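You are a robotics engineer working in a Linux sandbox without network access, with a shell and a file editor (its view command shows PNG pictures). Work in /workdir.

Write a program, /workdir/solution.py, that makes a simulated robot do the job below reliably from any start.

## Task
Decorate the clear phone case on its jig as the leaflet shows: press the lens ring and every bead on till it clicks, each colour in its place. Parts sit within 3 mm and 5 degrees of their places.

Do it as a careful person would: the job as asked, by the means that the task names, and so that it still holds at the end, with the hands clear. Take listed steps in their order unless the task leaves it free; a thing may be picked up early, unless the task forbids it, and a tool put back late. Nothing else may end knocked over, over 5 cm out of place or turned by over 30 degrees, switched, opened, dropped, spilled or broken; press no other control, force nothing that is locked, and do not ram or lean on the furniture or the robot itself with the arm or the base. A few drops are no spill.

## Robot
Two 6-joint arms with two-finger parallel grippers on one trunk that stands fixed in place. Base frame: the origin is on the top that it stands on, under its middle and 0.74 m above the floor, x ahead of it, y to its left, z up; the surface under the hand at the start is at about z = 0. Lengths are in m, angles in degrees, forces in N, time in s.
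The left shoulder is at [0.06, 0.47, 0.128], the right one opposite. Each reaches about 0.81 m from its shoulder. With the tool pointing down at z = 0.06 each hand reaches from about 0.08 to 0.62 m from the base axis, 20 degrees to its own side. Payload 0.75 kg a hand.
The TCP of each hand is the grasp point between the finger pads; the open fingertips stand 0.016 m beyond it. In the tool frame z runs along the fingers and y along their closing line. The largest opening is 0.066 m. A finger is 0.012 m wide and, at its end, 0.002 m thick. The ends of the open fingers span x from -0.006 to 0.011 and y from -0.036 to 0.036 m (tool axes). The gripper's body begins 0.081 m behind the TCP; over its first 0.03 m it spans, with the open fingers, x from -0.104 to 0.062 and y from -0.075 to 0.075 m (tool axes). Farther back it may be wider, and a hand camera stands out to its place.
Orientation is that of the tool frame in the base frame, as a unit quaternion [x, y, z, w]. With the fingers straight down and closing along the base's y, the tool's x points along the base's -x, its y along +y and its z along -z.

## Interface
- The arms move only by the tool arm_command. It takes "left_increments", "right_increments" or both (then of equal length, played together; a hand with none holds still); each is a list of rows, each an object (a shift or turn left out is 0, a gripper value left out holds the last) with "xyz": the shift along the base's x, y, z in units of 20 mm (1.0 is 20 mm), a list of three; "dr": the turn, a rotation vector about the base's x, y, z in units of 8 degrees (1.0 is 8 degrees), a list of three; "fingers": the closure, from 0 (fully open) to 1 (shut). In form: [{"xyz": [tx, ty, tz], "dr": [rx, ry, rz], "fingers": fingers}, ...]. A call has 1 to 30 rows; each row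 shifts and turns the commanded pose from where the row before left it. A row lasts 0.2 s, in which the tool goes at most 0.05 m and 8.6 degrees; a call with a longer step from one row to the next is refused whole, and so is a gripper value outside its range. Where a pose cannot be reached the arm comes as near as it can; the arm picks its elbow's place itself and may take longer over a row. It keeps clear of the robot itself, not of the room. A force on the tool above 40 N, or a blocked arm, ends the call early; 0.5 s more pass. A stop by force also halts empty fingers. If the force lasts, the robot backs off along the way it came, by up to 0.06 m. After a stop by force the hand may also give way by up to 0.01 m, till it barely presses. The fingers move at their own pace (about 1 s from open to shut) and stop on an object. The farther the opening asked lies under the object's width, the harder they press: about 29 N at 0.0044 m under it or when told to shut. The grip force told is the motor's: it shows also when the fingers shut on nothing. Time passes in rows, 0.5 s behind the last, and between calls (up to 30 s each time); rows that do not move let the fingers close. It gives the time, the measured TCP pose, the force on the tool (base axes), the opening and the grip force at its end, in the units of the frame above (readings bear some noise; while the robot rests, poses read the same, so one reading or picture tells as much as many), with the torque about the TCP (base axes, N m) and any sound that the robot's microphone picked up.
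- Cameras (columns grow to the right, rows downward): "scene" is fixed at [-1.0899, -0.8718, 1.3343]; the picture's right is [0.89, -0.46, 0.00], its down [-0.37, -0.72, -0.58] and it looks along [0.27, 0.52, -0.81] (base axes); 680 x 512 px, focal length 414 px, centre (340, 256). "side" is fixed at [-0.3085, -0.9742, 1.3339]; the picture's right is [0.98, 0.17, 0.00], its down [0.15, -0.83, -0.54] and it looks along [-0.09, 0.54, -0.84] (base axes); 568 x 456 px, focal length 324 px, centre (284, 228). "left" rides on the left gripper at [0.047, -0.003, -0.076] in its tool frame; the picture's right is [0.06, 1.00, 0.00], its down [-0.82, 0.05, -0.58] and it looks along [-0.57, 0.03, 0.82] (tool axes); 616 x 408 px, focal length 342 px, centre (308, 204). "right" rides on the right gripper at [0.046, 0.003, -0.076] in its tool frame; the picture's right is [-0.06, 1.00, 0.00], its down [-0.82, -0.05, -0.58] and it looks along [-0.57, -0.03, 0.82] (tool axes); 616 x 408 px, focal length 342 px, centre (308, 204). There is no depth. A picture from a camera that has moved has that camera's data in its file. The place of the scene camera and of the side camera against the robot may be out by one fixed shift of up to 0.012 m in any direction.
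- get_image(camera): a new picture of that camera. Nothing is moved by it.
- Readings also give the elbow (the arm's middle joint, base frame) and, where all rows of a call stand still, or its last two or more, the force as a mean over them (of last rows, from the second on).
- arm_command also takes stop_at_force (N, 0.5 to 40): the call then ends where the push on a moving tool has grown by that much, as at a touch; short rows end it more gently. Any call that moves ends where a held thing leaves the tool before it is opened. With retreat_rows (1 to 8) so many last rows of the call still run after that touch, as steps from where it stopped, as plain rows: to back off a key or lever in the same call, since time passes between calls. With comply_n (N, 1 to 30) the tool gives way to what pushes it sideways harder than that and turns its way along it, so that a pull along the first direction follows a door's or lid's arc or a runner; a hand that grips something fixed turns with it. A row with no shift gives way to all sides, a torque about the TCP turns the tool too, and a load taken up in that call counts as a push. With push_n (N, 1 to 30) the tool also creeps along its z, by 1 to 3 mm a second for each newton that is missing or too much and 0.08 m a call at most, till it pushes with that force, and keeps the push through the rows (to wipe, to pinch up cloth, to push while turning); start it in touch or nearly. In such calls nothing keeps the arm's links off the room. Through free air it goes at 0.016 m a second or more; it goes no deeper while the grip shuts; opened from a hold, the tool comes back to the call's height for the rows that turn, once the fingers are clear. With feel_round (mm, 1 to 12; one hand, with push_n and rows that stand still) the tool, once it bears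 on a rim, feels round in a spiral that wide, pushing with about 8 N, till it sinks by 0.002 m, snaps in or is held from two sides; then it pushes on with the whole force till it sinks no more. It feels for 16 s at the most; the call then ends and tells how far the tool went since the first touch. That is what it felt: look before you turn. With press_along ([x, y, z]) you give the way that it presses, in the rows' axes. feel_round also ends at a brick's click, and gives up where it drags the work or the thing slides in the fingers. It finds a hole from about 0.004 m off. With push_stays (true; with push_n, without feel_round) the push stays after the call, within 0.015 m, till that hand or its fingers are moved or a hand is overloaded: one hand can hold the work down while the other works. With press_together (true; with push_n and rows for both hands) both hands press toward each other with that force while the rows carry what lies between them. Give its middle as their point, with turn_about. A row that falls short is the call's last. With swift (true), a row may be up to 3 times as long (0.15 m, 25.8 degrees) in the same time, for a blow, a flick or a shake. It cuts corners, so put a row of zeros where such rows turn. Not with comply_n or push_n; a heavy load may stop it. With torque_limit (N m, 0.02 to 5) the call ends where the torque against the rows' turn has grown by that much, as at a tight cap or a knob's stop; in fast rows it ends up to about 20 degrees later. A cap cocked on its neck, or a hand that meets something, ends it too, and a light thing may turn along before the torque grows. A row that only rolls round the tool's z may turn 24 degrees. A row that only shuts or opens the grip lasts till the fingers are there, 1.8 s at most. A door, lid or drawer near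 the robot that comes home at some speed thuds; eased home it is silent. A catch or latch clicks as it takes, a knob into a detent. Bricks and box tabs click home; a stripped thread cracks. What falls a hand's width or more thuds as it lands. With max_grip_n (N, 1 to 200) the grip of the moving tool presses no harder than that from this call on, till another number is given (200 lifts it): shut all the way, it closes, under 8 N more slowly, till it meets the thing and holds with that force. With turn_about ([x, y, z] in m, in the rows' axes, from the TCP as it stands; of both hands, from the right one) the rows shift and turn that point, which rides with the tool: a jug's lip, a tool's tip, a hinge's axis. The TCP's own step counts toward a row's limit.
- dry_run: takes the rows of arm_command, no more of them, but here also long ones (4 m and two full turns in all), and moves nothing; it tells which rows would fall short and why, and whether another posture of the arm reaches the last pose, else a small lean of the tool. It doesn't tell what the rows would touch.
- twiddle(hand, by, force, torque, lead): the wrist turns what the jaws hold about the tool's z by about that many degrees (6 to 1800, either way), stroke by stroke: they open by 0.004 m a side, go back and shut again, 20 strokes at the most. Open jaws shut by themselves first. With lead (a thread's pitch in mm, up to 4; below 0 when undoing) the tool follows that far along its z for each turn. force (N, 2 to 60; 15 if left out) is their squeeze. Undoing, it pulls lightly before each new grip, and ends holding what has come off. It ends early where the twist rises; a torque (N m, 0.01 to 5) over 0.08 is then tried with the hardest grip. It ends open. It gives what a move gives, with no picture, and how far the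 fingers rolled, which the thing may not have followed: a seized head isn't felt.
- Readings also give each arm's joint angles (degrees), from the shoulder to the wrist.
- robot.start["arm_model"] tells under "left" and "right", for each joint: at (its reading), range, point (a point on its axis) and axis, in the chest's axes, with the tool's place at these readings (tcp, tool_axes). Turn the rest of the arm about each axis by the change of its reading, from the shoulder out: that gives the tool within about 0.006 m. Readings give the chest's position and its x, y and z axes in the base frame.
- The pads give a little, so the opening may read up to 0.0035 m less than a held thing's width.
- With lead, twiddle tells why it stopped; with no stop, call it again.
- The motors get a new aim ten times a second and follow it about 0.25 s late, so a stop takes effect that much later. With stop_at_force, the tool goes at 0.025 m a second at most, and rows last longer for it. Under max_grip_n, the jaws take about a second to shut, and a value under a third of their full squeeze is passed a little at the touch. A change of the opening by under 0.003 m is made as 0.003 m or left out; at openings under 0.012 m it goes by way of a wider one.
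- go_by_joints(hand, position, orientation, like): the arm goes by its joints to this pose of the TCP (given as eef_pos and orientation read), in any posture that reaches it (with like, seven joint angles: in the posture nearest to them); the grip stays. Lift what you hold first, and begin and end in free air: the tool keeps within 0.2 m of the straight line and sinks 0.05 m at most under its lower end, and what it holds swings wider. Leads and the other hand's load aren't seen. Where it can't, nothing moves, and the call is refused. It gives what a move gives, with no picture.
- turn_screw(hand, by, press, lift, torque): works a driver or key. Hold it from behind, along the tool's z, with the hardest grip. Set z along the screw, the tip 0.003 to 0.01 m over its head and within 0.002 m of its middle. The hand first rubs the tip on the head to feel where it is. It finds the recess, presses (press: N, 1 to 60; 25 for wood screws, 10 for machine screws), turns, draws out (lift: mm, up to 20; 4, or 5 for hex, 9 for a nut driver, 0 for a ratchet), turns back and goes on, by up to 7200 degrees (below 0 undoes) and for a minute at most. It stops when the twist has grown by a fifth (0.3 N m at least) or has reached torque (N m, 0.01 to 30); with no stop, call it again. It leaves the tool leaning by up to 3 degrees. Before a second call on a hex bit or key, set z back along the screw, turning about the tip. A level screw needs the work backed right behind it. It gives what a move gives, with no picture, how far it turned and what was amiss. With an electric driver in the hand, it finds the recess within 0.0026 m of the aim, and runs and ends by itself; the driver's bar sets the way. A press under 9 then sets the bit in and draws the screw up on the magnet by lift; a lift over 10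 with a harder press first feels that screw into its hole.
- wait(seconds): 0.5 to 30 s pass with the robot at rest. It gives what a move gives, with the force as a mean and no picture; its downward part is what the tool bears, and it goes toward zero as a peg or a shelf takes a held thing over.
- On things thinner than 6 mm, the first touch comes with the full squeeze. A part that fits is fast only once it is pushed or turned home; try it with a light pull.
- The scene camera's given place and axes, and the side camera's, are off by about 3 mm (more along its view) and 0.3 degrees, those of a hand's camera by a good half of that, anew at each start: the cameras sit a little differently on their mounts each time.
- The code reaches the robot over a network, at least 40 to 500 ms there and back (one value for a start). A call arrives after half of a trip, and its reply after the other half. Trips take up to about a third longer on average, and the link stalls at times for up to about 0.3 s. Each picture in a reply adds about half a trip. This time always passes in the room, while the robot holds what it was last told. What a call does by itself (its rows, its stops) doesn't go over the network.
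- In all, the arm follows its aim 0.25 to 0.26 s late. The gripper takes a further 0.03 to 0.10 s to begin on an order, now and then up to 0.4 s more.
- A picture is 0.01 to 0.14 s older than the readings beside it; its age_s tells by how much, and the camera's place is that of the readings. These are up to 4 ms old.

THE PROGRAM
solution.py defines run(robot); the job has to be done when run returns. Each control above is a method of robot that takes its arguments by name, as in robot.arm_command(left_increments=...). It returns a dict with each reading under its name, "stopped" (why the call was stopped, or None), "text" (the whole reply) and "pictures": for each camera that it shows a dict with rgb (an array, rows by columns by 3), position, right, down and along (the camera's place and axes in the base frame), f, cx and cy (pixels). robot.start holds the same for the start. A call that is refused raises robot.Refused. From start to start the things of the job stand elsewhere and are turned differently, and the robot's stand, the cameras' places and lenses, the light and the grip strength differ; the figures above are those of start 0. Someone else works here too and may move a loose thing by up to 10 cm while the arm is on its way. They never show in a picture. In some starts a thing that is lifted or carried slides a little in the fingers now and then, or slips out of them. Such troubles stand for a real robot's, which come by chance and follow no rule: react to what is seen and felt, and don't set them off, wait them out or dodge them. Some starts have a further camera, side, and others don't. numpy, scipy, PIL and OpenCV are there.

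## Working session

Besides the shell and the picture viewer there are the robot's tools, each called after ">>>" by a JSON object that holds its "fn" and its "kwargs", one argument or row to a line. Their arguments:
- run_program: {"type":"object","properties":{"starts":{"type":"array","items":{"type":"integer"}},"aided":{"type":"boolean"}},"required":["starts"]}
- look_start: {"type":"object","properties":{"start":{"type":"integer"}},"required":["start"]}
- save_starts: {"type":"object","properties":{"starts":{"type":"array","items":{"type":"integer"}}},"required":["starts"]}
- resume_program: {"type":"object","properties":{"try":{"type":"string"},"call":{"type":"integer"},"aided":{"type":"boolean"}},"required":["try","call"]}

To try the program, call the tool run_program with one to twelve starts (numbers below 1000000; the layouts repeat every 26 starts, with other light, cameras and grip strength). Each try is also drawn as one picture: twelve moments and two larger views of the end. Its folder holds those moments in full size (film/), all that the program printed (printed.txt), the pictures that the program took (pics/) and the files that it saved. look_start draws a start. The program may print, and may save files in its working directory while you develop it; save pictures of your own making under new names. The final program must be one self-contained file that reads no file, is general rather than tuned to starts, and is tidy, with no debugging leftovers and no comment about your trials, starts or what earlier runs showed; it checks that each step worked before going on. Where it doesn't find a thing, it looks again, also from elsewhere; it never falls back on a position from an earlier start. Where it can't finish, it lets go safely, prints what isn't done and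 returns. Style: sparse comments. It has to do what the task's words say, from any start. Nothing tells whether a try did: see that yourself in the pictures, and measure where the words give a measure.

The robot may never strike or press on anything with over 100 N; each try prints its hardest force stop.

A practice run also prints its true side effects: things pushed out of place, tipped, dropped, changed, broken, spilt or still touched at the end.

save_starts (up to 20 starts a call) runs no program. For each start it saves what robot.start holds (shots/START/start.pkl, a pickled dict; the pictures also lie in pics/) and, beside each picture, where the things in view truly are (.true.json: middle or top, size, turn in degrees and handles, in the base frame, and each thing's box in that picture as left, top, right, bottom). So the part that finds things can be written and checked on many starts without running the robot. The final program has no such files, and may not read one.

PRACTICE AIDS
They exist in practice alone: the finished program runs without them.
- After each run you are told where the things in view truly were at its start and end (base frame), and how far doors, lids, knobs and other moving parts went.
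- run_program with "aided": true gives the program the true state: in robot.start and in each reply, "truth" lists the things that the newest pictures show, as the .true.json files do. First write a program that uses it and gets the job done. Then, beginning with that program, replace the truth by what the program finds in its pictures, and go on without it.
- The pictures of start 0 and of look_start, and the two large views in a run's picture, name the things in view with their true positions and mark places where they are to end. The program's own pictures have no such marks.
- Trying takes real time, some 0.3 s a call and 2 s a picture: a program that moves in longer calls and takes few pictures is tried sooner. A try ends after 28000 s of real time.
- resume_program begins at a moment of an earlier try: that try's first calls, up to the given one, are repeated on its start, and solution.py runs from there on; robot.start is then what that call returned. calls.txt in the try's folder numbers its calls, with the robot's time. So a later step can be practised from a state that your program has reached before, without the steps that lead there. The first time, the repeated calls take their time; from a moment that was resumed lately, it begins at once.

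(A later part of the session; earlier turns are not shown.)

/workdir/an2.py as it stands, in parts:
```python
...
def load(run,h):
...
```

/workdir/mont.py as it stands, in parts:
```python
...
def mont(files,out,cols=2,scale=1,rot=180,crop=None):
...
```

View /workdir/my/a.png

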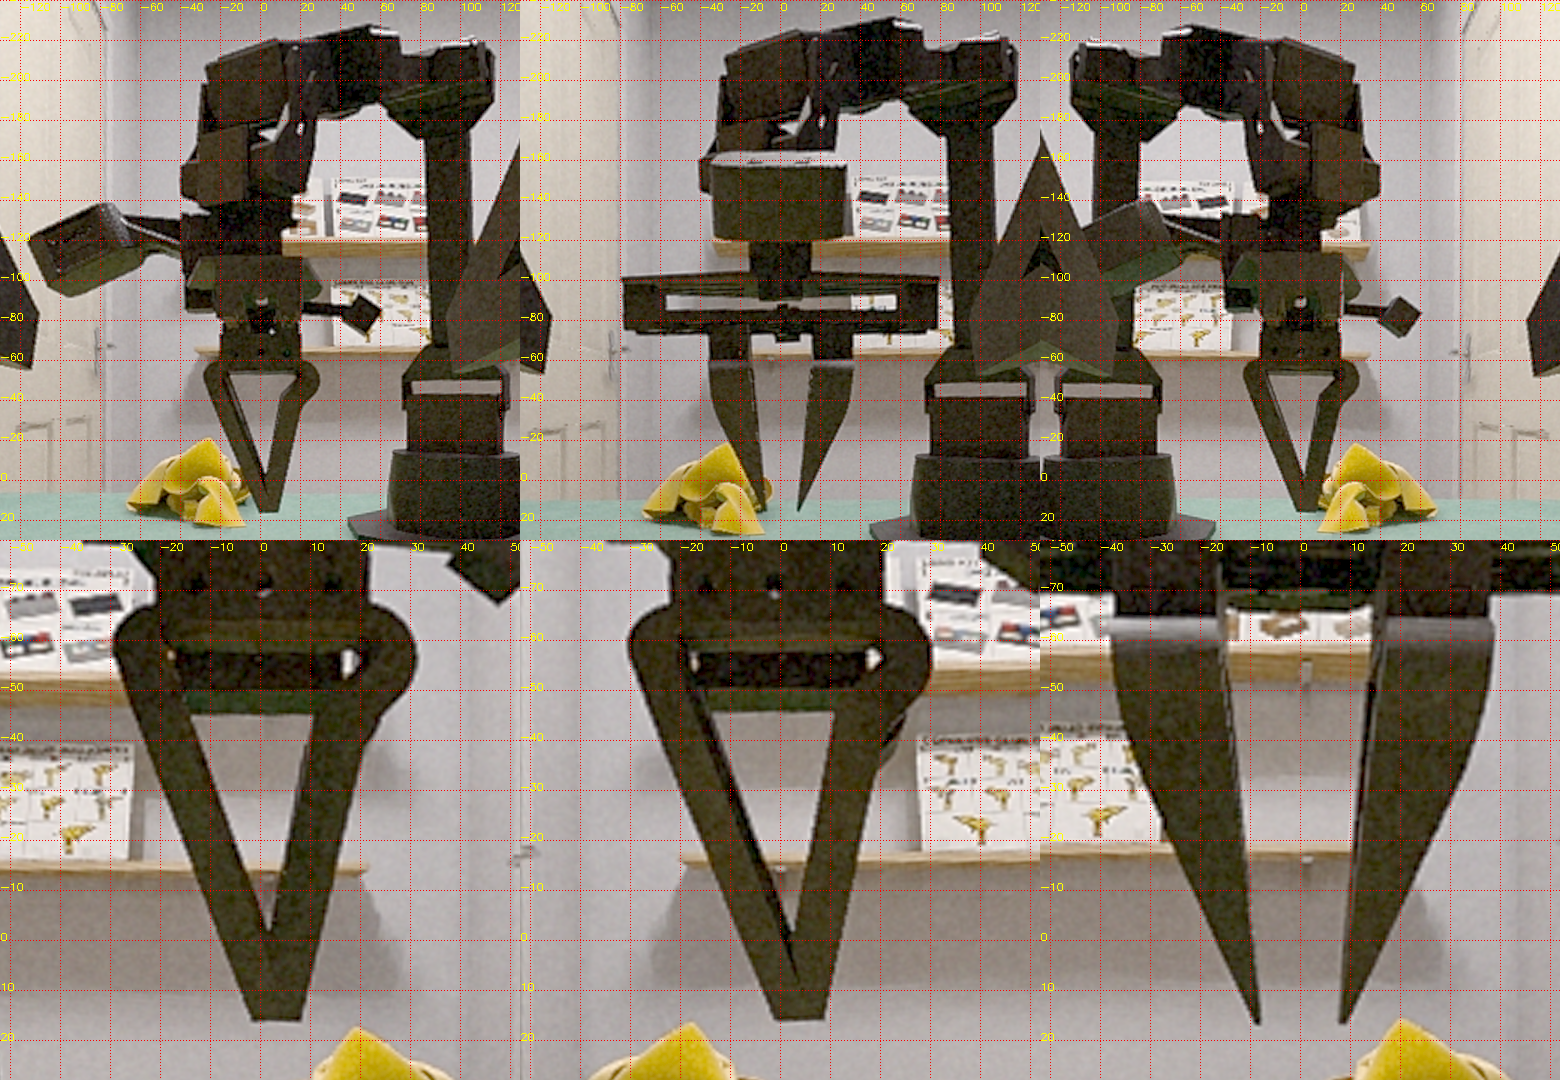

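```bash
cd /workdir && ls -la && wc -l src/*.py && ls runs
```

```text
total 80
drwxr-xr-x  8 agent agent  4096 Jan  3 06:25 .
drwxr-xr-x 22 root  root   4096 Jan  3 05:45 ..
-rw-r--r--  1 agent agent  3406 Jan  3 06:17 an1.py
-rw-r--r--  1 agent agent  1209 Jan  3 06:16 an2.py
-rw-r--r--  1 agent agent  1490 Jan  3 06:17 an3.py
-rw-r--r--  1 agent agent  1297 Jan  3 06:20 an4.py
-rw-r--r--  1 agent agent  1146 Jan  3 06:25 an5.py
-rw-r--r--  1 agent agent   446 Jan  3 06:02 mont.py
drwxr-xr-x  2 agent agent  4096 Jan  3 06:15 my
drwxr-xr-x  2 agent agent  4096 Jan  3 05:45 pics
drwxr-xr-x 10 agent agent  4096 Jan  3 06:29 runs
drwxr-xr-x 31 agent agent  4096 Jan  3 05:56 shots
-rw-r--r--  1 agent agent 17354 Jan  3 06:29 solution.py
drwxr-xr-x  2 agent agent  4096 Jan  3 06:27 src
drwxr-xr-x  3 agent agent  4096 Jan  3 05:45 start0
  184 src/arm.py
   83 src/case.py
   54 src/exp1.py
   43 src/exp2.py
   28 src/exp3.py
   23 src/exp3b.py
   78 src/kin.py
  493 total
003_start2
004_start1
005_start3
005_start5
006_start1
007_start0
008_start1
009_start1
```

```bash
cd /workdir && cat src/kin.py src/arm.py src/case.py src/exp3.py src/exp3b.py mont.py
```

```text
import numpy as np
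import cv2
from scipy.optimize import least_squares
from scipy.spatial.transform import Rotation

DEG = np.pi / 180
UP = np.array([0.0, 0.0, 1.0])
UPPER, FORE, HAND = np.array([0.05955, 0.0, 0.3]), 0.3, 0.19974
FLANGE = np.array([[0.0, 0, 1], [0, 1, 0], [-1, 0, 0]])


def rx(a):
    c, s = np.cos(a), np.sin(a)
    return np.array([[1, 0, 0], [0, c, -s], [0, s, c]])


def ry(a):
    c, s = np.cos(a), np.sin(a)
    return np.array([[c, 0, s], [0, 1, 0], [-s, 0, c]])


def rz(a):
    c, s = np.cos(a), np.sin(a)
    return np.array([[c, -s, 0], [s, c, 0], [0, 0, 1]])


def rotvec(R):
    return Rotation.from_matrix(R).as_rotvec()


def rotmat(w):
    return cv2.Rodrigues(np.asarray(w, float))[0]


def unit(v):
    return np.asarray(v, float) / np.linalg.norm(v)


def wrap(a):
    return (a + np.pi) % (2 * np.pi) - np.pi


def attitude(heading, tilt):
    """Tool axes with the camera facing `heading`; a positive tilt swings the fingers that way."""
    return rz(heading) @ ry(-tilt) @ np.diag([-1.0, 1, -1])


def forward(shoulder, q):
    A = rz(q[0]) @ ry(q[1])
    B = A @ ry(q[2] - np.pi / 2)
    R = B @ rx(q[3]) @ ry(q[4]) @ rx(q[5]) @ FLANGE
    return shoulder + A @ UPPER + FORE * B[:, 0] + HAND * R[:, 2], R


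def inverse(shoulder, p, R):
    w = p - HAND * R[:, 2] - shoulder
    r, upper = np.hypot(w[0], w[1]), np.linalg.norm(UPPER)
    c = (w @ w - upper ** 2 - FORE ** 2) / (2 * upper * FORE)
    if abs(c) > 1:
        return None
    bend, crook = np.arccos(c), np.arctan2(UPPER[0], UPPER[2])
    q0 = np.arctan2(w[1], w[0])
    q1 = np.arctan2(r, w[2]) - np.arctan2(FORE * np.sin(bend), upper + FORE * c) - crook
    q2 = bend + crook
    W = (rz(q0) @ ry(q1 + q2 - np.pi / 2)).T @ R @ FLANGE.T
    return np.array([q0, q1, q2, np.arctan2(W[1, 0], -W[2, 0]), np.arccos(np.clip(W[0, 0], -1, 1)),
                     np.arctan2(W[0, 1], W[0, 2])])


def jacobian(q):
    A = rz(q[0]) @ ry(q[1])
    B = A @ ry(q[2] - np.pi / 2)
    p, R = forward(0, q)
    shoulder, elbow = np.zeros(3), A @ UPPER
    wrist = elbow + FORE * B[:, 0]
    axes = np.array([UP, A[:, 1], A[:, 1], B[:, 0], (B @ rx(q[3]))[:, 1], R[:, 2]])
    pivots = np.array([shoulder, shoulder, elbow, wrist, wrist, wrist])
    return np.vstack([np.cross(axes, p - pivots).T, axes.T])


LOWER = np.array([-170, -60, 22, -150, 14, -170]) * DEG
HIGHER = np.array([170, 66, 165, 150, 121, 170]) * DEG
FRICTION = np.array([0.14, 1.05, 0.38, 0.1, 0.17, 0.18]) * DEG
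DROOP = np.array([0, -2.25, -1.0, -0.55, -0.3, 0.18]) * DEG
# Spread of the calibration: joint zeros, base shift, base tilt, camera shift, camera turn.
SPREAD = np.r_[np.array([2, 1, 1, 5, 3, 4]) * DEG, 0.015, 0.015, 0.005, [0.6 * DEG] * 2,
               [0.002] * 3, [0.2 * DEG] * 3]


class Trouble(Exception):
    """A step did not work out and may be tried again."""


class View:
    """A hand camera's picture with the joint angles it was taken at."""

    def __init__(self, arm, picture):
        self.arm, self.rgb, self.width = arm, picture["rgb"], arm.width
        self.f, self.centre = picture["f"], np.array([picture["cx"], picture["cy"]]) - 0.5
        R = camera_axes(picture) @ arm.mount_axes.T
        self.q = inverse(arm.shoulder, picture["position"] - R @ arm.mount, R)
        if self.q is None:
            self.q = arm.q
        self.refresh()

    def refresh(self):
        self.eye, self.axes = self.arm.camera(self.q)

    def project(self, points):
        local = (points - self.eye) @ self.axes
        return self.f * local[..., :2] / np.maximum(local[..., 2:], 1e-3) + self.centre

    def rays(self, pixels):
        d = np.c_[(np.reshape(pixels, (-1, 2)) - self.centre) / self.f, np.ones(np.size(pixels) // 2)]
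        return d @ self.axes.T / np.linalg.norm(d, axis=1, keepdims=True)

    def ground(self, pixels, z):
        d = self.rays(pixels)
        return self.eye + d * (z - self.eye[2]) / np.minimum(d[:, 2:], -1e-3)


def camera_axes(picture):
    return Rotation.from_matrix(np.c_[picture["right"], picture["down"], picture["along"]]).as_matrix()


class Arm:
    """One arm: its calibrated kinematics and a servo that makes up for friction and droop."""

    def __init__(self, robot, name):
        start = robot.start
        self.robot, self.name, self.side = robot, name, 1 if name == "left" else -1
        self.shoulder = np.round(np.add(start["arm_model"][name]["point"][1], start["chest position"]), 3)
        self.cal = np.zeros(len(SPREAD))
        self.sightings = []
        self.clicks = 0
        self.read(start)
        p, R = forward(self.shoulder, self.q)
        picture = start["pictures"][name]
        self.mount, self.mount_axes = R.T @ (picture["position"] - p), R.T @ camera_axes(picture)
        self.rebase()

    def read(self, reply):
        n = self.name
        R = Rotation.from_quat(reply[n + "_orientation"]).as_matrix()
        self.q = inverse(self.shoulder, np.array(reply[n + "_eef_pos"]), R)
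        if self.q is None:
            flip = -self.side
            self.q = np.delete(reply[n + "_joint angles"], 2) * [flip, 1, 1, flip, 1, flip] * DEG
        self.width, self.force = reply[n + "_width"], np.array(reply[n + "_wrist_force"])
        self.clicks += "click" in reply["text"].lower()

    def rebase(self):
        self.trim, self.lean = np.zeros(6), np.zeros(6)
        self.order = self.q + self.droop(self.q)

    def droop(self, q):
        axes, (p, R) = jacobian(q)[3:].T, forward(self.shoulder, q)
        elbow = rz(q[0]) @ ry(q[1]) @ UPPER
        load = p - (HAND - 0.05) * R[:, 2] - self.shoulder
        levers = np.array([load, load + 0.7 * elbow, load - elbow, R[:, 2], R[:, 2], R[:, 0]])
        return DROOP * np.sum(axes * np.cross(levers, -UP), axis=1)

    def pose(self, q=None, cal=None):
        cal = self.cal if cal is None else cal
        p, R = forward(0, (self.q if q is None else q) + cal[:6])
        tilt = rx(cal[9]) @ ry(cal[10])
        return self.shoulder + cal[6:9] + tilt @ p, tilt @ R

    def camera(self, q, cal=None):
        cal = self.cal if cal is None else cal
        p, R = self.pose(q, cal)
        return p + R @ (self.mount + cal[11:14]), R @ rotmat(cal[14:17]) @ self.mount_axes

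    def joints(self, p, R, slack=0.0):
        """Joint readings that put the tool truly at this pose, or None if it is out of reach."""
        tilt = rx(self.cal[9]) @ ry(self.cal[10])
        q = inverse(0, tilt.T @ (p - self.shoulder - self.cal[6:9]), tilt.T @ R)
        if q is None:
            return None
        q = q - self.cal[:6]
        return q if np.all(q > LOWER - slack) and np.all(q < HIGHER + slack) else None

    def look(self):
        return View(self, self.robot.get_image(camera=self.name)["pictures"][self.name])

    def send(self, orders, fingers=None, **options):
        rows, (p, R) = [], forward(self.shoulder, self.order)
        for order in orders:
            p1, R1 = forward(self.shoulder, order)
            shift, turn = (p1 - p) / 0.02, rotvec(R1 @ R.T) / (8 * DEG)
            n = int(max(np.linalg.norm(shift) / 2.4, np.linalg.norm(turn) / 1.05)) + 1
            rows += [{"xyz": (shift / n).tolist(), "dr": (turn / n).tolist()} for _ in range(n)]
            p, R = p1, R1
        if fingers is not None:
            rows[0]["fingers"] = float(fingers)
        self.order = orders[-1]
        for i in range(0, len(rows), 30):
            reply = self.robot.arm_command(**{self.name + "_increments": rows[i:i + 30]}, **options)
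            self.read(reply)
            if reply["stopped"] or "out of reach" in reply["text"]:
                self.rebase()
                raise Trouble(f"the {self.name} arm stopped short")

    def follow(self, path, fingers=None):
        orders, last = [], self.q
        for q in path:
            self.lean = np.clip(self.lean + (q - last) / (0.05 * DEG), -1, 1)
            orders.append(q + self.droop(q) + self.trim + FRICTION * self.lean)
            last = q
        self.send(orders + orders[-1:], fingers)

    def between(self, a, b, pace=0.03):
        n = 1
        while True:
            path = np.linspace(a, b, n + 1)
            poses = [forward(0, q) for q in path]
            need = max(max(np.linalg.norm(v[0] - u[0]) / pace, np.linalg.norm(v[1] - u[1]) / (11 * DEG))
                       for u, v in zip(poses, poses[1:]))
            if need <= 1:
                return list(path[1:])
            n = int(n * need) + 1

    def glide(self, p, R, pace=0.008, fingers=None):
        """Move in a straight line."""
        p0, R0 = self.pose()
        turn = rotvec(R @ R0.T)
        n = int(max(np.linalg.norm(p - p0) / pace, np.linalg.norm(turn) / (4 * DEG))) + 1
        path = [self.joints(p0 + (p - p0) * t, rotmat(turn * t) @ R0, 3 * DEG) for t in np.arange(1, n + 1) / n]
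        if any(q is None for q in path) or np.abs(np.diff([self.q] + path, axis=0)).max() > 30 * DEG:
            raise Trouble("a straight move is out of reach")
        self.follow(path, fingers)

    def error(self, goal, R, point):
        p0, R0 = self.pose()
        return np.r_[goal - p0 - R0 @ point, rotvec(R @ R0.T)]

    def nudge(self, goal, R, point, slack):
        """One correction of a point of the tool, made mostly with the joints that run lightly."""
        J = jacobian(self.q + self.cal[:6])
        J[:3] += np.cross(J[3:].T, self.pose()[1] @ point).T
        weight = 1 / np.r_[slack, [1.5 * DEG] * 3]
        A = np.vstack([J * weight[:, None], np.eye(6) / (2 * DEG)])
        step = np.linalg.lstsq(A, np.r_[self.error(goal, R, point) * weight, np.zeros(6)], rcond=None)[0]
        aim = self.q + step
        self.lean = np.clip(step / (0.06 * DEG), -1, 1)
        self.send([aim + self.droop(aim) + self.trim + 0.85 * FRICTION * self.lean])
        self.trim += 0.5 * np.clip(aim - self.q, -0.4 * DEG, 0.4 * DEG)

    def settle(self, goal, R, point=np.zeros(3), slack=(0.0005, 0.0005, 0.001), tries=12):
        for _ in range(tries):
            error = self.error(goal, R, point)
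            if np.all(np.abs(error[:3]) < slack) and np.linalg.norm(error[3:]) < 2 * DEG:
                return True
            self.nudge(goal, R, point, np.array(slack))
        return False

    def grip(self, opening, **options):
        self.send([self.order] * 2, closure(opening), **options)


def closure(opening):
    return float(np.clip(1 - opening / 0.066, 0, 1))


PLATE = 0.036
ROW, COLUMN = 0.0235, 0.025
# The holes in the case's own frame, from the lens end on.
HOLES = np.array([(0.03 + 1.1 * ROW, -COLUMN)] + [
    (0.03 - ROW * k / 2, y) for k in range(9) for y in ((0,) if k % 2 else (COLUMN, -COLUMN))])


def dark_spots(rgb):
    grey = cv2.GaussianBlur(rgb[..., 1].astype(np.float32), (0, 0), 0.6)
    paper = cv2.morphologyEx(grey, cv2.MORPH_CLOSE, np.ones((33, 33), np.uint8))
    _, labels, stats, _ = cv2.connectedComponentsWithStats(((grey < 0.75 * paper) & (paper > 70)).astype(np.uint8))
    spots = []
    for i, (x, y, w, h, area) in enumerate(stats):
        if not (10 < area < 700 and area > 0.58 * w * h and min(x, y) > 3
                and x + w < rgb.shape[1] - 3 and y + h < rgb.shape[0] - 3):
            continue
        window = np.s_[y - 3:y + h + 3, x - 3:x + w + 3]
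        patch, near = grey[window], cv2.dilate((labels[window] == i).astype(np.uint8), np.ones((5, 5))) > 0
        rim, core = np.median(patch[~near]), np.percentile(patch[labels[window] == i], 60)
        if patch[~near].min() < 0.78 * rim or core > 0.8 * rim:
            continue
        m = cv2.moments(np.clip((rim - patch) / (rim - core) * 2 - 0.4, 0, 1) * near)
        spots.append((x - 3 + m["m10"] / m["m00"], y - 3 + m["m01"] / m["m00"]))
    return np.reshape(spots, (-1, 2))


def match_lattice(points, tolerance=0.006):
    """Placings of the hole pattern on these level points as (count, centre, yaw, pairs), the best first."""
    z, model = points[:, 0] + 1j * points[:, 1], HOLES[:, 0] + 1j * HOLES[:, 1]
    found = {}
    for i, j in np.argwhere(np.abs(np.abs(z[:, None] - z) / (2 * ROW) - 1) < 0.15):
        turn = (z[j] - z[i]) / (2 * ROW)
        for origin in z[i] - turn * model:
            gaps = np.abs(z[:, None] - origin - turn * model)
            pairs = tuple((k, gaps[:, k].argmin()) for k in np.flatnonzero(gaps.min(axis=0) < tolerance))
            found[pairs] = (len(pairs), np.array([origin.real, origin.imag]), np.angle(turn), np.array(pairs))
    return sorted(found.values(), key=lambda m: -m[0])


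def calibrate(arm):
    """Fit the arm's true kinematics to all the holes that its camera has seen."""
    def residual(x):
        parts = [x]
        for view, points, pixels in arm.sightings:
            eye, axes = arm.camera(view.q, x * SPREAD)
            local = (points - eye) @ axes
            parts.append((view.f * local[:, :2] / local[:, 2:] + view.centre - pixels).ravel() / 0.6)
        return np.concatenate(parts)

    fit = least_squares(residual, arm.cal / SPREAD, loss="soft_l1", f_scale=2.0, max_nfev=25)
    arm.cal = fit.x * SPREAD
    return 0.6 * np.sqrt(np.mean(fit.fun[len(SPREAD):] ** 2))


class Case:
    def __init__(self, centre, yaw):
        self.centre, self.yaw = np.r_[centre, 0.0], yaw
        self.holes = self.world(np.c_[HOLES, np.full(len(HOLES), PLATE)])

    def world(self, local):
        return self.centre + np.asarray(local) @ rz(self.yaw).T

    def local(self, points):
        return (np.asarray(points) - self.centre) @ rz(self.yaw)

    def sight(self, view):
        """Note the holes in a view whose place may be off by more than a row."""
        spots = dark_spots(view.rgb)
        matches = [m for m in match_lattice(view.ground(spots, PLATE))
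                   if np.linalg.norm(m[1] - self.centre[:2]) < 0.07 and abs(wrap(m[2] - self.yaw)) < 0.3]
        if not matches or matches[0][0] < 8:
            return False
        count, centre, _, pairs = matches[0]
        if any(m[0] == count and np.linalg.norm(m[1] - centre) > 0.012 for m in matches):
            return False
        _, good = cv2.findHomography(HOLES[pairs[:, 0]] * 1000, spots[pairs[:, 1]], cv2.RANSAC, 1.0)
        if good is None or good.sum() < 8:
            return False
        pairs = pairs[good.ravel() > 0]
        view.arm.sightings.append((view, self.holes[pairs[:, 0]], spots[pairs[:, 1]]))
        return True

import pickle
np.set_printoptions(suppress=True,linewidth=200,precision=2)
SAVE={}
def keep(k,v): v.refresh(); SAVE.setdefault(k,[]).append(dict(rgb=v.rgb,eye=v.eye,axes=v.axes,f=v.f,centre=v.centre,tool=v.arm.pose(v.q),width=v.width))
def go(a,p,R,f=None):
    q=a.joints(np.array(p),R)
    if q is None: print('unreachable',p); return False
    a.follow(a.between(a.q,q),f); return True
def aimed(a,target,R,dist,ray=(-0.33,0,0.94)):
    return np.array(target)-R@(a.mount+unit(ray)*dist)
def park(a): go(a,[0.27,a.side*0.5,0.27],attitude(0,0))
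def setup(robot):
    L,R=Arm(robot,'left'),Arm(robot,'right')
    park(L); go(R,[0.29,-0.08,0.2],attitude(0,0))
    v=R.look(); m=match_lattice(v.ground(dark_spots(v.rgb),PLATE)); print([x[:3] for x in m[:2]])
    t=[t for t in robot.start['truth'] if t['name']=='bead phone case'][0]
    case=Case(t['centre'][:2],0.0)
    for a in (R,L):
        az=np.arctan2(*(case.centre-a.shoulder)[1::-1])
        for hd,lean,tilt,dist in ((0,0,5,.25),(-50,0,10,.17),(-100,-50,25,.2),(-140,0,35,.18),(-30,-70,35,.2),(0,0,35,.17),(40,60,30,.22),(100,20,15,.15),(140,0,35,.2)):
            s=-a.side
            Rr=rotmat(rz(az+s*lean*DEG)@[0,-tilt*DEG,0])@attitude(az+s*hd*DEG,0)
            if go(a,aimed(a,case.centre+[0,0,PLATE],Rr,dist),Rr):
                v=a.look(); keep('cal',v); ok=case.sight(v); print(a.name,ok,ok and (len(a.sightings[-1][1]),round(calibrate(a),2)),(a.pose()[0]-aimed(a,case.centre+[0,0,PLATE],Rr,dist))*1000)
        print(a.cal[:6]/DEG,a.cal[6:9]*1000,a.cal[9:11]/DEG,a.cal[11:14]*1000,a.cal[14:]/DEG)
        park(a)
    return L,R,case
def run(robot):
    L,R,case=setup(robot)
    for o in (0.03,0.022,0.018,0.015):
        R.grip(o); print(o,R.width)
    go(L,[0.25,0.08,0.16],attitude(-np.pi/2,70*DEG))
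    for hd in (0,90,180):
        go(R,[0.25,-0.16,0.10],attitude(hd*DEG,0)); keep('grip',L.look()); SAVE['grip'][-1]['other']=R.pose()
    go(L,[0.25,-0.03,0.16],attitude(-np.pi/2,70*DEG))
    for hd in (180,0,-90):
        go(R,[0.25,-0.16,0.14],attitude(hd*DEG,0)); keep('grip',L.look()); SAVE['grip'][-1]['other']=R.pose()
        if hd==180: go(L,[0.25,0.08,0.16],attitude(-np.pi/2,70*DEG)); go(R,[0.25,-0.16,0.14],attitude(0,0)); go(L,[0.25,-0.03,0.16],attitude(-np.pi/2,70*DEG))
    go(L,[0.25,0.15,0.2],attitude(-np.pi/2,50*DEG)); park(L); R.grip(0.066)
    for t in robot.start['truth']:
        if (t['name'].endswith('bead') or t['name']=='lens ring') and t['centre'][1]<-0.05:
            for hd,tilt in ((-30,0),(60,-15),(90,25)):
                Rr=attitude(hd*DEG,tilt*DEG); p=aimed(R,t['centre'],Rr,0.15)
                if go(R,p,Rr):
                    keep('part',R.look()); SAVE['part'][-1]['truth']=t
                    o=[]
                    for k in range(8):
                        o.append('%.1f/%.1f'%(np.hypot(*R.error(p,Rr,np.zeros(3))[:2])*1000,R.error(p,Rr,np.zeros(3))[2]*1000)); R.nudge(p,Rr,np.zeros(3),np.array([.0003,.0003,.001]))
                    print(' '.join(o),R.trim/DEG)
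    pickle.dump(SAVE,open('log.pkl','wb'))
import sys
from PIL import Image
def mont(files,out,cols=2,scale=1,rot=180,crop=None):
    ims=[Image.open(f).convert('RGB') for f in files]
    if crop: ims=[i.crop(crop) for i in ims]
    ims=[i.rotate(rot) for i in ims]
    w,h=ims[0].size; w=int(w*scale); h=int(h*scale)
    W=Image.new('RGB',(w*cols,h*((len(ims)+cols-1)//cols)))
    for k,i in enumerate(ims): W.paste(i.resize((w,h),Image.LANCZOS),(w*(k%cols),h*(k//cols)))
    W.save(out)
```

View /workdir/start0/pics/000_side.png

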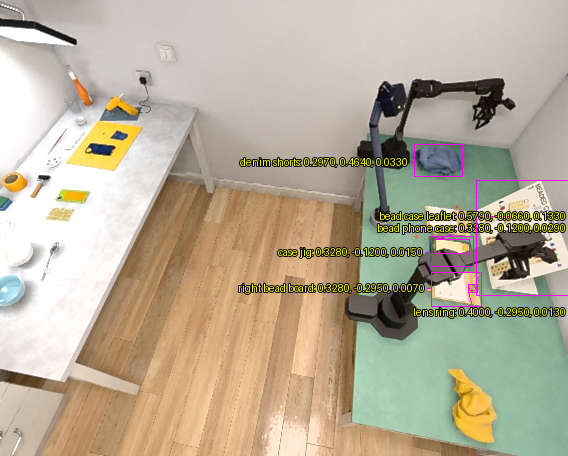

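```bash
cd /workdir && ls my runs/009_start1 runs/009_start1/pics | head -120; ls shots/1 shots/1/pics; cat shots/1/pics/*side*.true.json 2>/dev/null | head -c 3000; python -c "
import json,glob
f=glob.glob('shots/1/pics/*scene*.true.json')[0]
for t in json.load(open(f)) if isinstance(json.load(open(f)),list) else json.load(open(f)).items(): print(t)
" | head -c 9000
```

```text
my:
005_start3.pkl
005_start5.pkl
a.png
b.png
c.png

runs/009_start1:
calls.txt
film
film.png
log.pkl
pics
printed.txt
solution.py

runs/009_start1/pics:
000_left.json
000_left.png
000_right.json
000_right.png
000_scene.json
000_scene.png
000_side.json
000_side.png
004_right.json
004_right.png
006_right.json
006_right.png
009_right.json
009_right.png
011_right.json
011_right.png
014_right.json
014_right.png
017_right.json
017_right.png
019_right.json
019_right.png
022_right.json
022_right.png
024_right.json
024_right.png
027_right.json
027_right.png
032_left.json
032_left.png
034_left.json
034_left.png
037_left.json
037_left.png
039_left.json
039_left.png
042_left.json
042_left.png
044_left.json
044_left.png
047_left.json
047_left.png
049_left.json
049_left.png
052_left.json
052_left.png
065_left.json
065_left.png
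067_left.json
067_left.png
070_left.json
070_left.png
073_left.json
073_left.png
080_left.json
080_left.png
082_left.json
082_left.png
089_right.json
089_right.png
100_right.json
100_right.png
112_right.json
112_right.png
123_right.json
123_right.png
134_right.json
134_right.png
145_right.json
145_right.png
156_right.json
156_right.png
167_right.json
167_right.png
177_right.json
177_right.png
188_right.json
188_right.png
199_right.json
199_right.png
210_right.json
210_right.png
221_right.json
221_right.png
232_right.json
232_right.png
shots/1:
pics
start.pkl

shots/1/pics:
000_left.json
000_left.png
000_left.true.json
000_right.json
000_right.png
000_right.true.json
000_scene.json
000_scene.png
000_scene.true.json
000_side.json
000_side.png
000_side.true.json
{"time_s": 0.0, "things": [{"name": "lens ring", "centre": [0.433, -0.179, 0.011], "size": [0.034, 0.034, 0.009], "yaw": -117.0, "tilt": 23, "foot_top_z": [-0.002, 0.024], "box": [381, 373, 391, 384]}, {"name": "yellow bead", "centre": [0.402, -0.13, 0.015], "size": [0.014, 0.013, 0.018], "yaw": 44.0, "tilt": 90, "foot_top_z": [0.008, 0.021]}, {"name": "green bead", "centre": [0.415, -0.264, 0.007], "size": [0.014, 0.013, 0.018], "yaw": 43.0, "tilt": 90, "foot_top_z": [0.0, 0.013]}, {"name": "green bead", "centre": [0.305, -0.145, 0.019], "size": [0.014, 0.013, 0.018], "yaw": -90.0, "tilt": 0, "foot_top_z": [0.01, 0.028]}, {"name": "blue bead", "centre": [0.424, -0.06, 0.007], "size": [0.014, 0.013, 0.018], "yaw": -133.0, "tilt": 90, "foot_top_z": [0.0, 0.013]}, {"name": "green bead", "centre": [0.383, 0.139, 0.015], "size": [0.014, 0.013, 0.018], "yaw": -116.0, "tilt": 90, "foot_top_z": [0.008, 0.021]}, {"name": "red bead", "centre": [0.392, 0.202, 0.015], "size": [0.014, 0.013, 0.018], "yaw": 78.0, "tilt": 90, "foot_top_z":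 [0.008, 0.021]}, {"name": "green bead", "centre": [0.35, 0.253, 0.019], "size": [0.014, 0.013, 0.018], "yaw": -90.0, "tilt": 0, "foot_top_z": [0.01, 0.028]}, {"name": "yellow bead", "centre": [0.461, 0.133, 0.007], "size": [0.014, 0.013, 0.018], "yaw": 155.0, "tilt": 90, "foot_top_z": [-0.002, 0.015]}, {"name": "red bead", "centre": [0.311, 0.106, 0.007], "size": [0.014, 0.013, 0.018], "yaw": -174.0, "tilt": 90, "foot_top_z": [-0.002, 0.015]}, {"name": "green bead", "centre": [0.349, 0.29, 0.007], "size": [0.014, 0.013, 0.018], "yaw": 11.0, "tilt": 90, "foot_top_z": [0.0, 0.013]}, {"name": "right bead board", "centre": [0.328, -0.145, 0.007], "size": [0.15, 0.2, 0.014], "yaw": -90.0, "tilt": 0, "foot_top_z": [0.0, 0.014], "box": [328, 326, 401, 388]}, {"name": "left bead board", "centre": [0.328, 0.205, 0.007], "size": [0.15, 0.2, 0.014], "yaw": -90.0, "tilt": 0, "foot_top_z": [0.0, 0.014], "box": [382, 248, 449, 308]}, {"name": "bead phone case", "centre": [0.328, 0.03, 0.029], "size": [0.079, 0.156, 0.015], "yaw": -90.0, "tilt": 0, "foot_top_z": [0.021, 0.036], "box": [376, 289, 394, 300]}, {"name": "case jig", "centre": [0.328, 0.03, 0.015], "size": [0.12, 0.19, 0.03], "yaw": -90.0, "tilt": 0, "foot_top_z": [0.0, 0.03], "box": [360, 283, 423, 341]}, {"name": "bead case leaflet", "centre": [0.591, 0.056, 0.133], "size": [0.42, 0.193, 0.265], "yaw": -83.0, "tilt": 0, "foot_top_z": [0.0, 0.265], "box": [410, 286, 538, 428]}]}('time_s', 0.0)
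('things', [{'name': 'lens ring', 'centre': [0.433, -0.179, 0.011], 'size': [0.034, 0.034, 0.009], 'yaw': -117.0, 'tilt': 23, 'foot_top_z': [-0.002, 0.024], 'box': [546, 284, 554, 293]}, {'name': 'yellow bead', 'centre': [0.402, -0.13, 0.015], 'size': [0.014, 0.013, 0.018], 'yaw': 44.0, 'tilt': 90, 'foot_top_z': [0.008, 0.021]}, {'name': 'green bead', 'centre': [0.415, -0.264, 0.007], 'size': [0.014, 0.013, 0.018], 'yaw': 43.0, 'tilt': 90, 'foot_top_z': [0.0, 0.013]}, {'name': 'green bead', 'centre': [0.305, -0.145, 0.019], 'size': [0.014, 0.013, 0.018], 'yaw': -90.0, 'tilt': 0, 'foot_top_z': [0.01, 0.028]}, {'name': 'blue bead', 'centre': [0.424, -0.06, 0.007], 'size': [0.014, 0.013, 0.018], 'yaw': -133.0, 'tilt': 90, 'foot_top_z': [0.0, 0.013]}, {'name': 'green bead', 'centre': [0.383, 0.139, 0.015], 'size': [0.014, 0.013, 0.018], 'yaw': -116.0, 'tilt': 90, 'foot_top_z': [0.008, 0.021]}, {'name': 'red bead', 'centre': [0.392, 0.202, 0.015], 'size': [0.014, 0.013, 0.018], 'yaw': 78.0, 'tilt': 90, 'foot_top_z': [0.008, 0.021]}, {'name': 'green bead', 'centre': [0.35, 0.253, 0.019], 'size': [0.014, 0.013, 0.018], 'yaw': -90.0, 'tilt': 0, 'foot_top_z': [0.01, 0.028]}, {'name': 'yellow bead', 'centre': [0.461, 0.133, 0.007], 'size': [0.014, 0.013, 0.018], 'yaw': 155.0, 'tilt': 90, 'foot_top_z': [-0.002, 0.015]}, {'name': 'red bead', 'centre': [0.311, 0.106, 0.007], 'size': [0.014, 0.013, 0.018], 'yaw': -174.0, 'tilt': 90, 'foot_top_z': [-0.002, 0.015]}, {'name': 'green bead', 'centre': [0.349, 0.29, 0.007], 'size': [0.014, 0.013, 0.018], 'yaw': 11.0, 'tilt': 90, 'foot_top_z': [0.0, 0.013]}, {'name': 'right bead board', 'centre': [0.328, -0.145, 0.007], 'size': [0.15, 0.2, 0.014], 'yaw': -90.0, 'tilt': 0, 'foot_top_z': [0.0, 0.014], 'box': [493, 262, 550, 299]}, {'name': 'left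 bead board', 'centre': [0.328, 0.205, 0.007], 'size': [0.15, 0.2, 0.014], 'yaw': -90.0, 'tilt': 0, 'foot_top_z': [0.0, 0.014], 'box': [483, 199, 533, 228]}, {'name': 'bead phone case', 'centre': [0.328, 0.03, 0.029], 'size': [0.079, 0.156, 0.015], 'yaw': -90.0, 'tilt': 0, 'foot_top_z': [0.021, 0.036], 'box': [496, 233, 535, 250]}, {'name': 'case jig', 'centre': [0.328, 0.03, 0.015], 'size': [0.12, 0.19, 0.03], 'yaw': -90.0, 'tilt': 0, 'foot_top_z': [0.0, 0.03], 'box': [490, 231, 537, 256]}, {'name': 'bead case leaflet', 'centre': [0.591, 0.056, 0.133], 'size': [0.42, 0.193, 0.265], 'yaw': -83.0, 'tilt': 0, 'foot_top_z': [0.0, 0.265], 'box': [538, 165, 652, 288]}])
```

```bash
cd /workdir && python -c "
from mont import mont
import glob
f=['runs/009_start1/pics/%s.png'%n for n in '004_right 006_right 019_right 024_right 089_right 100_right 123_right 134_right 188_right 199_right 221_right 232_right'.split()]
mont(f,'my/a.png',3,1.0)
"
```

```text
(no output)
```

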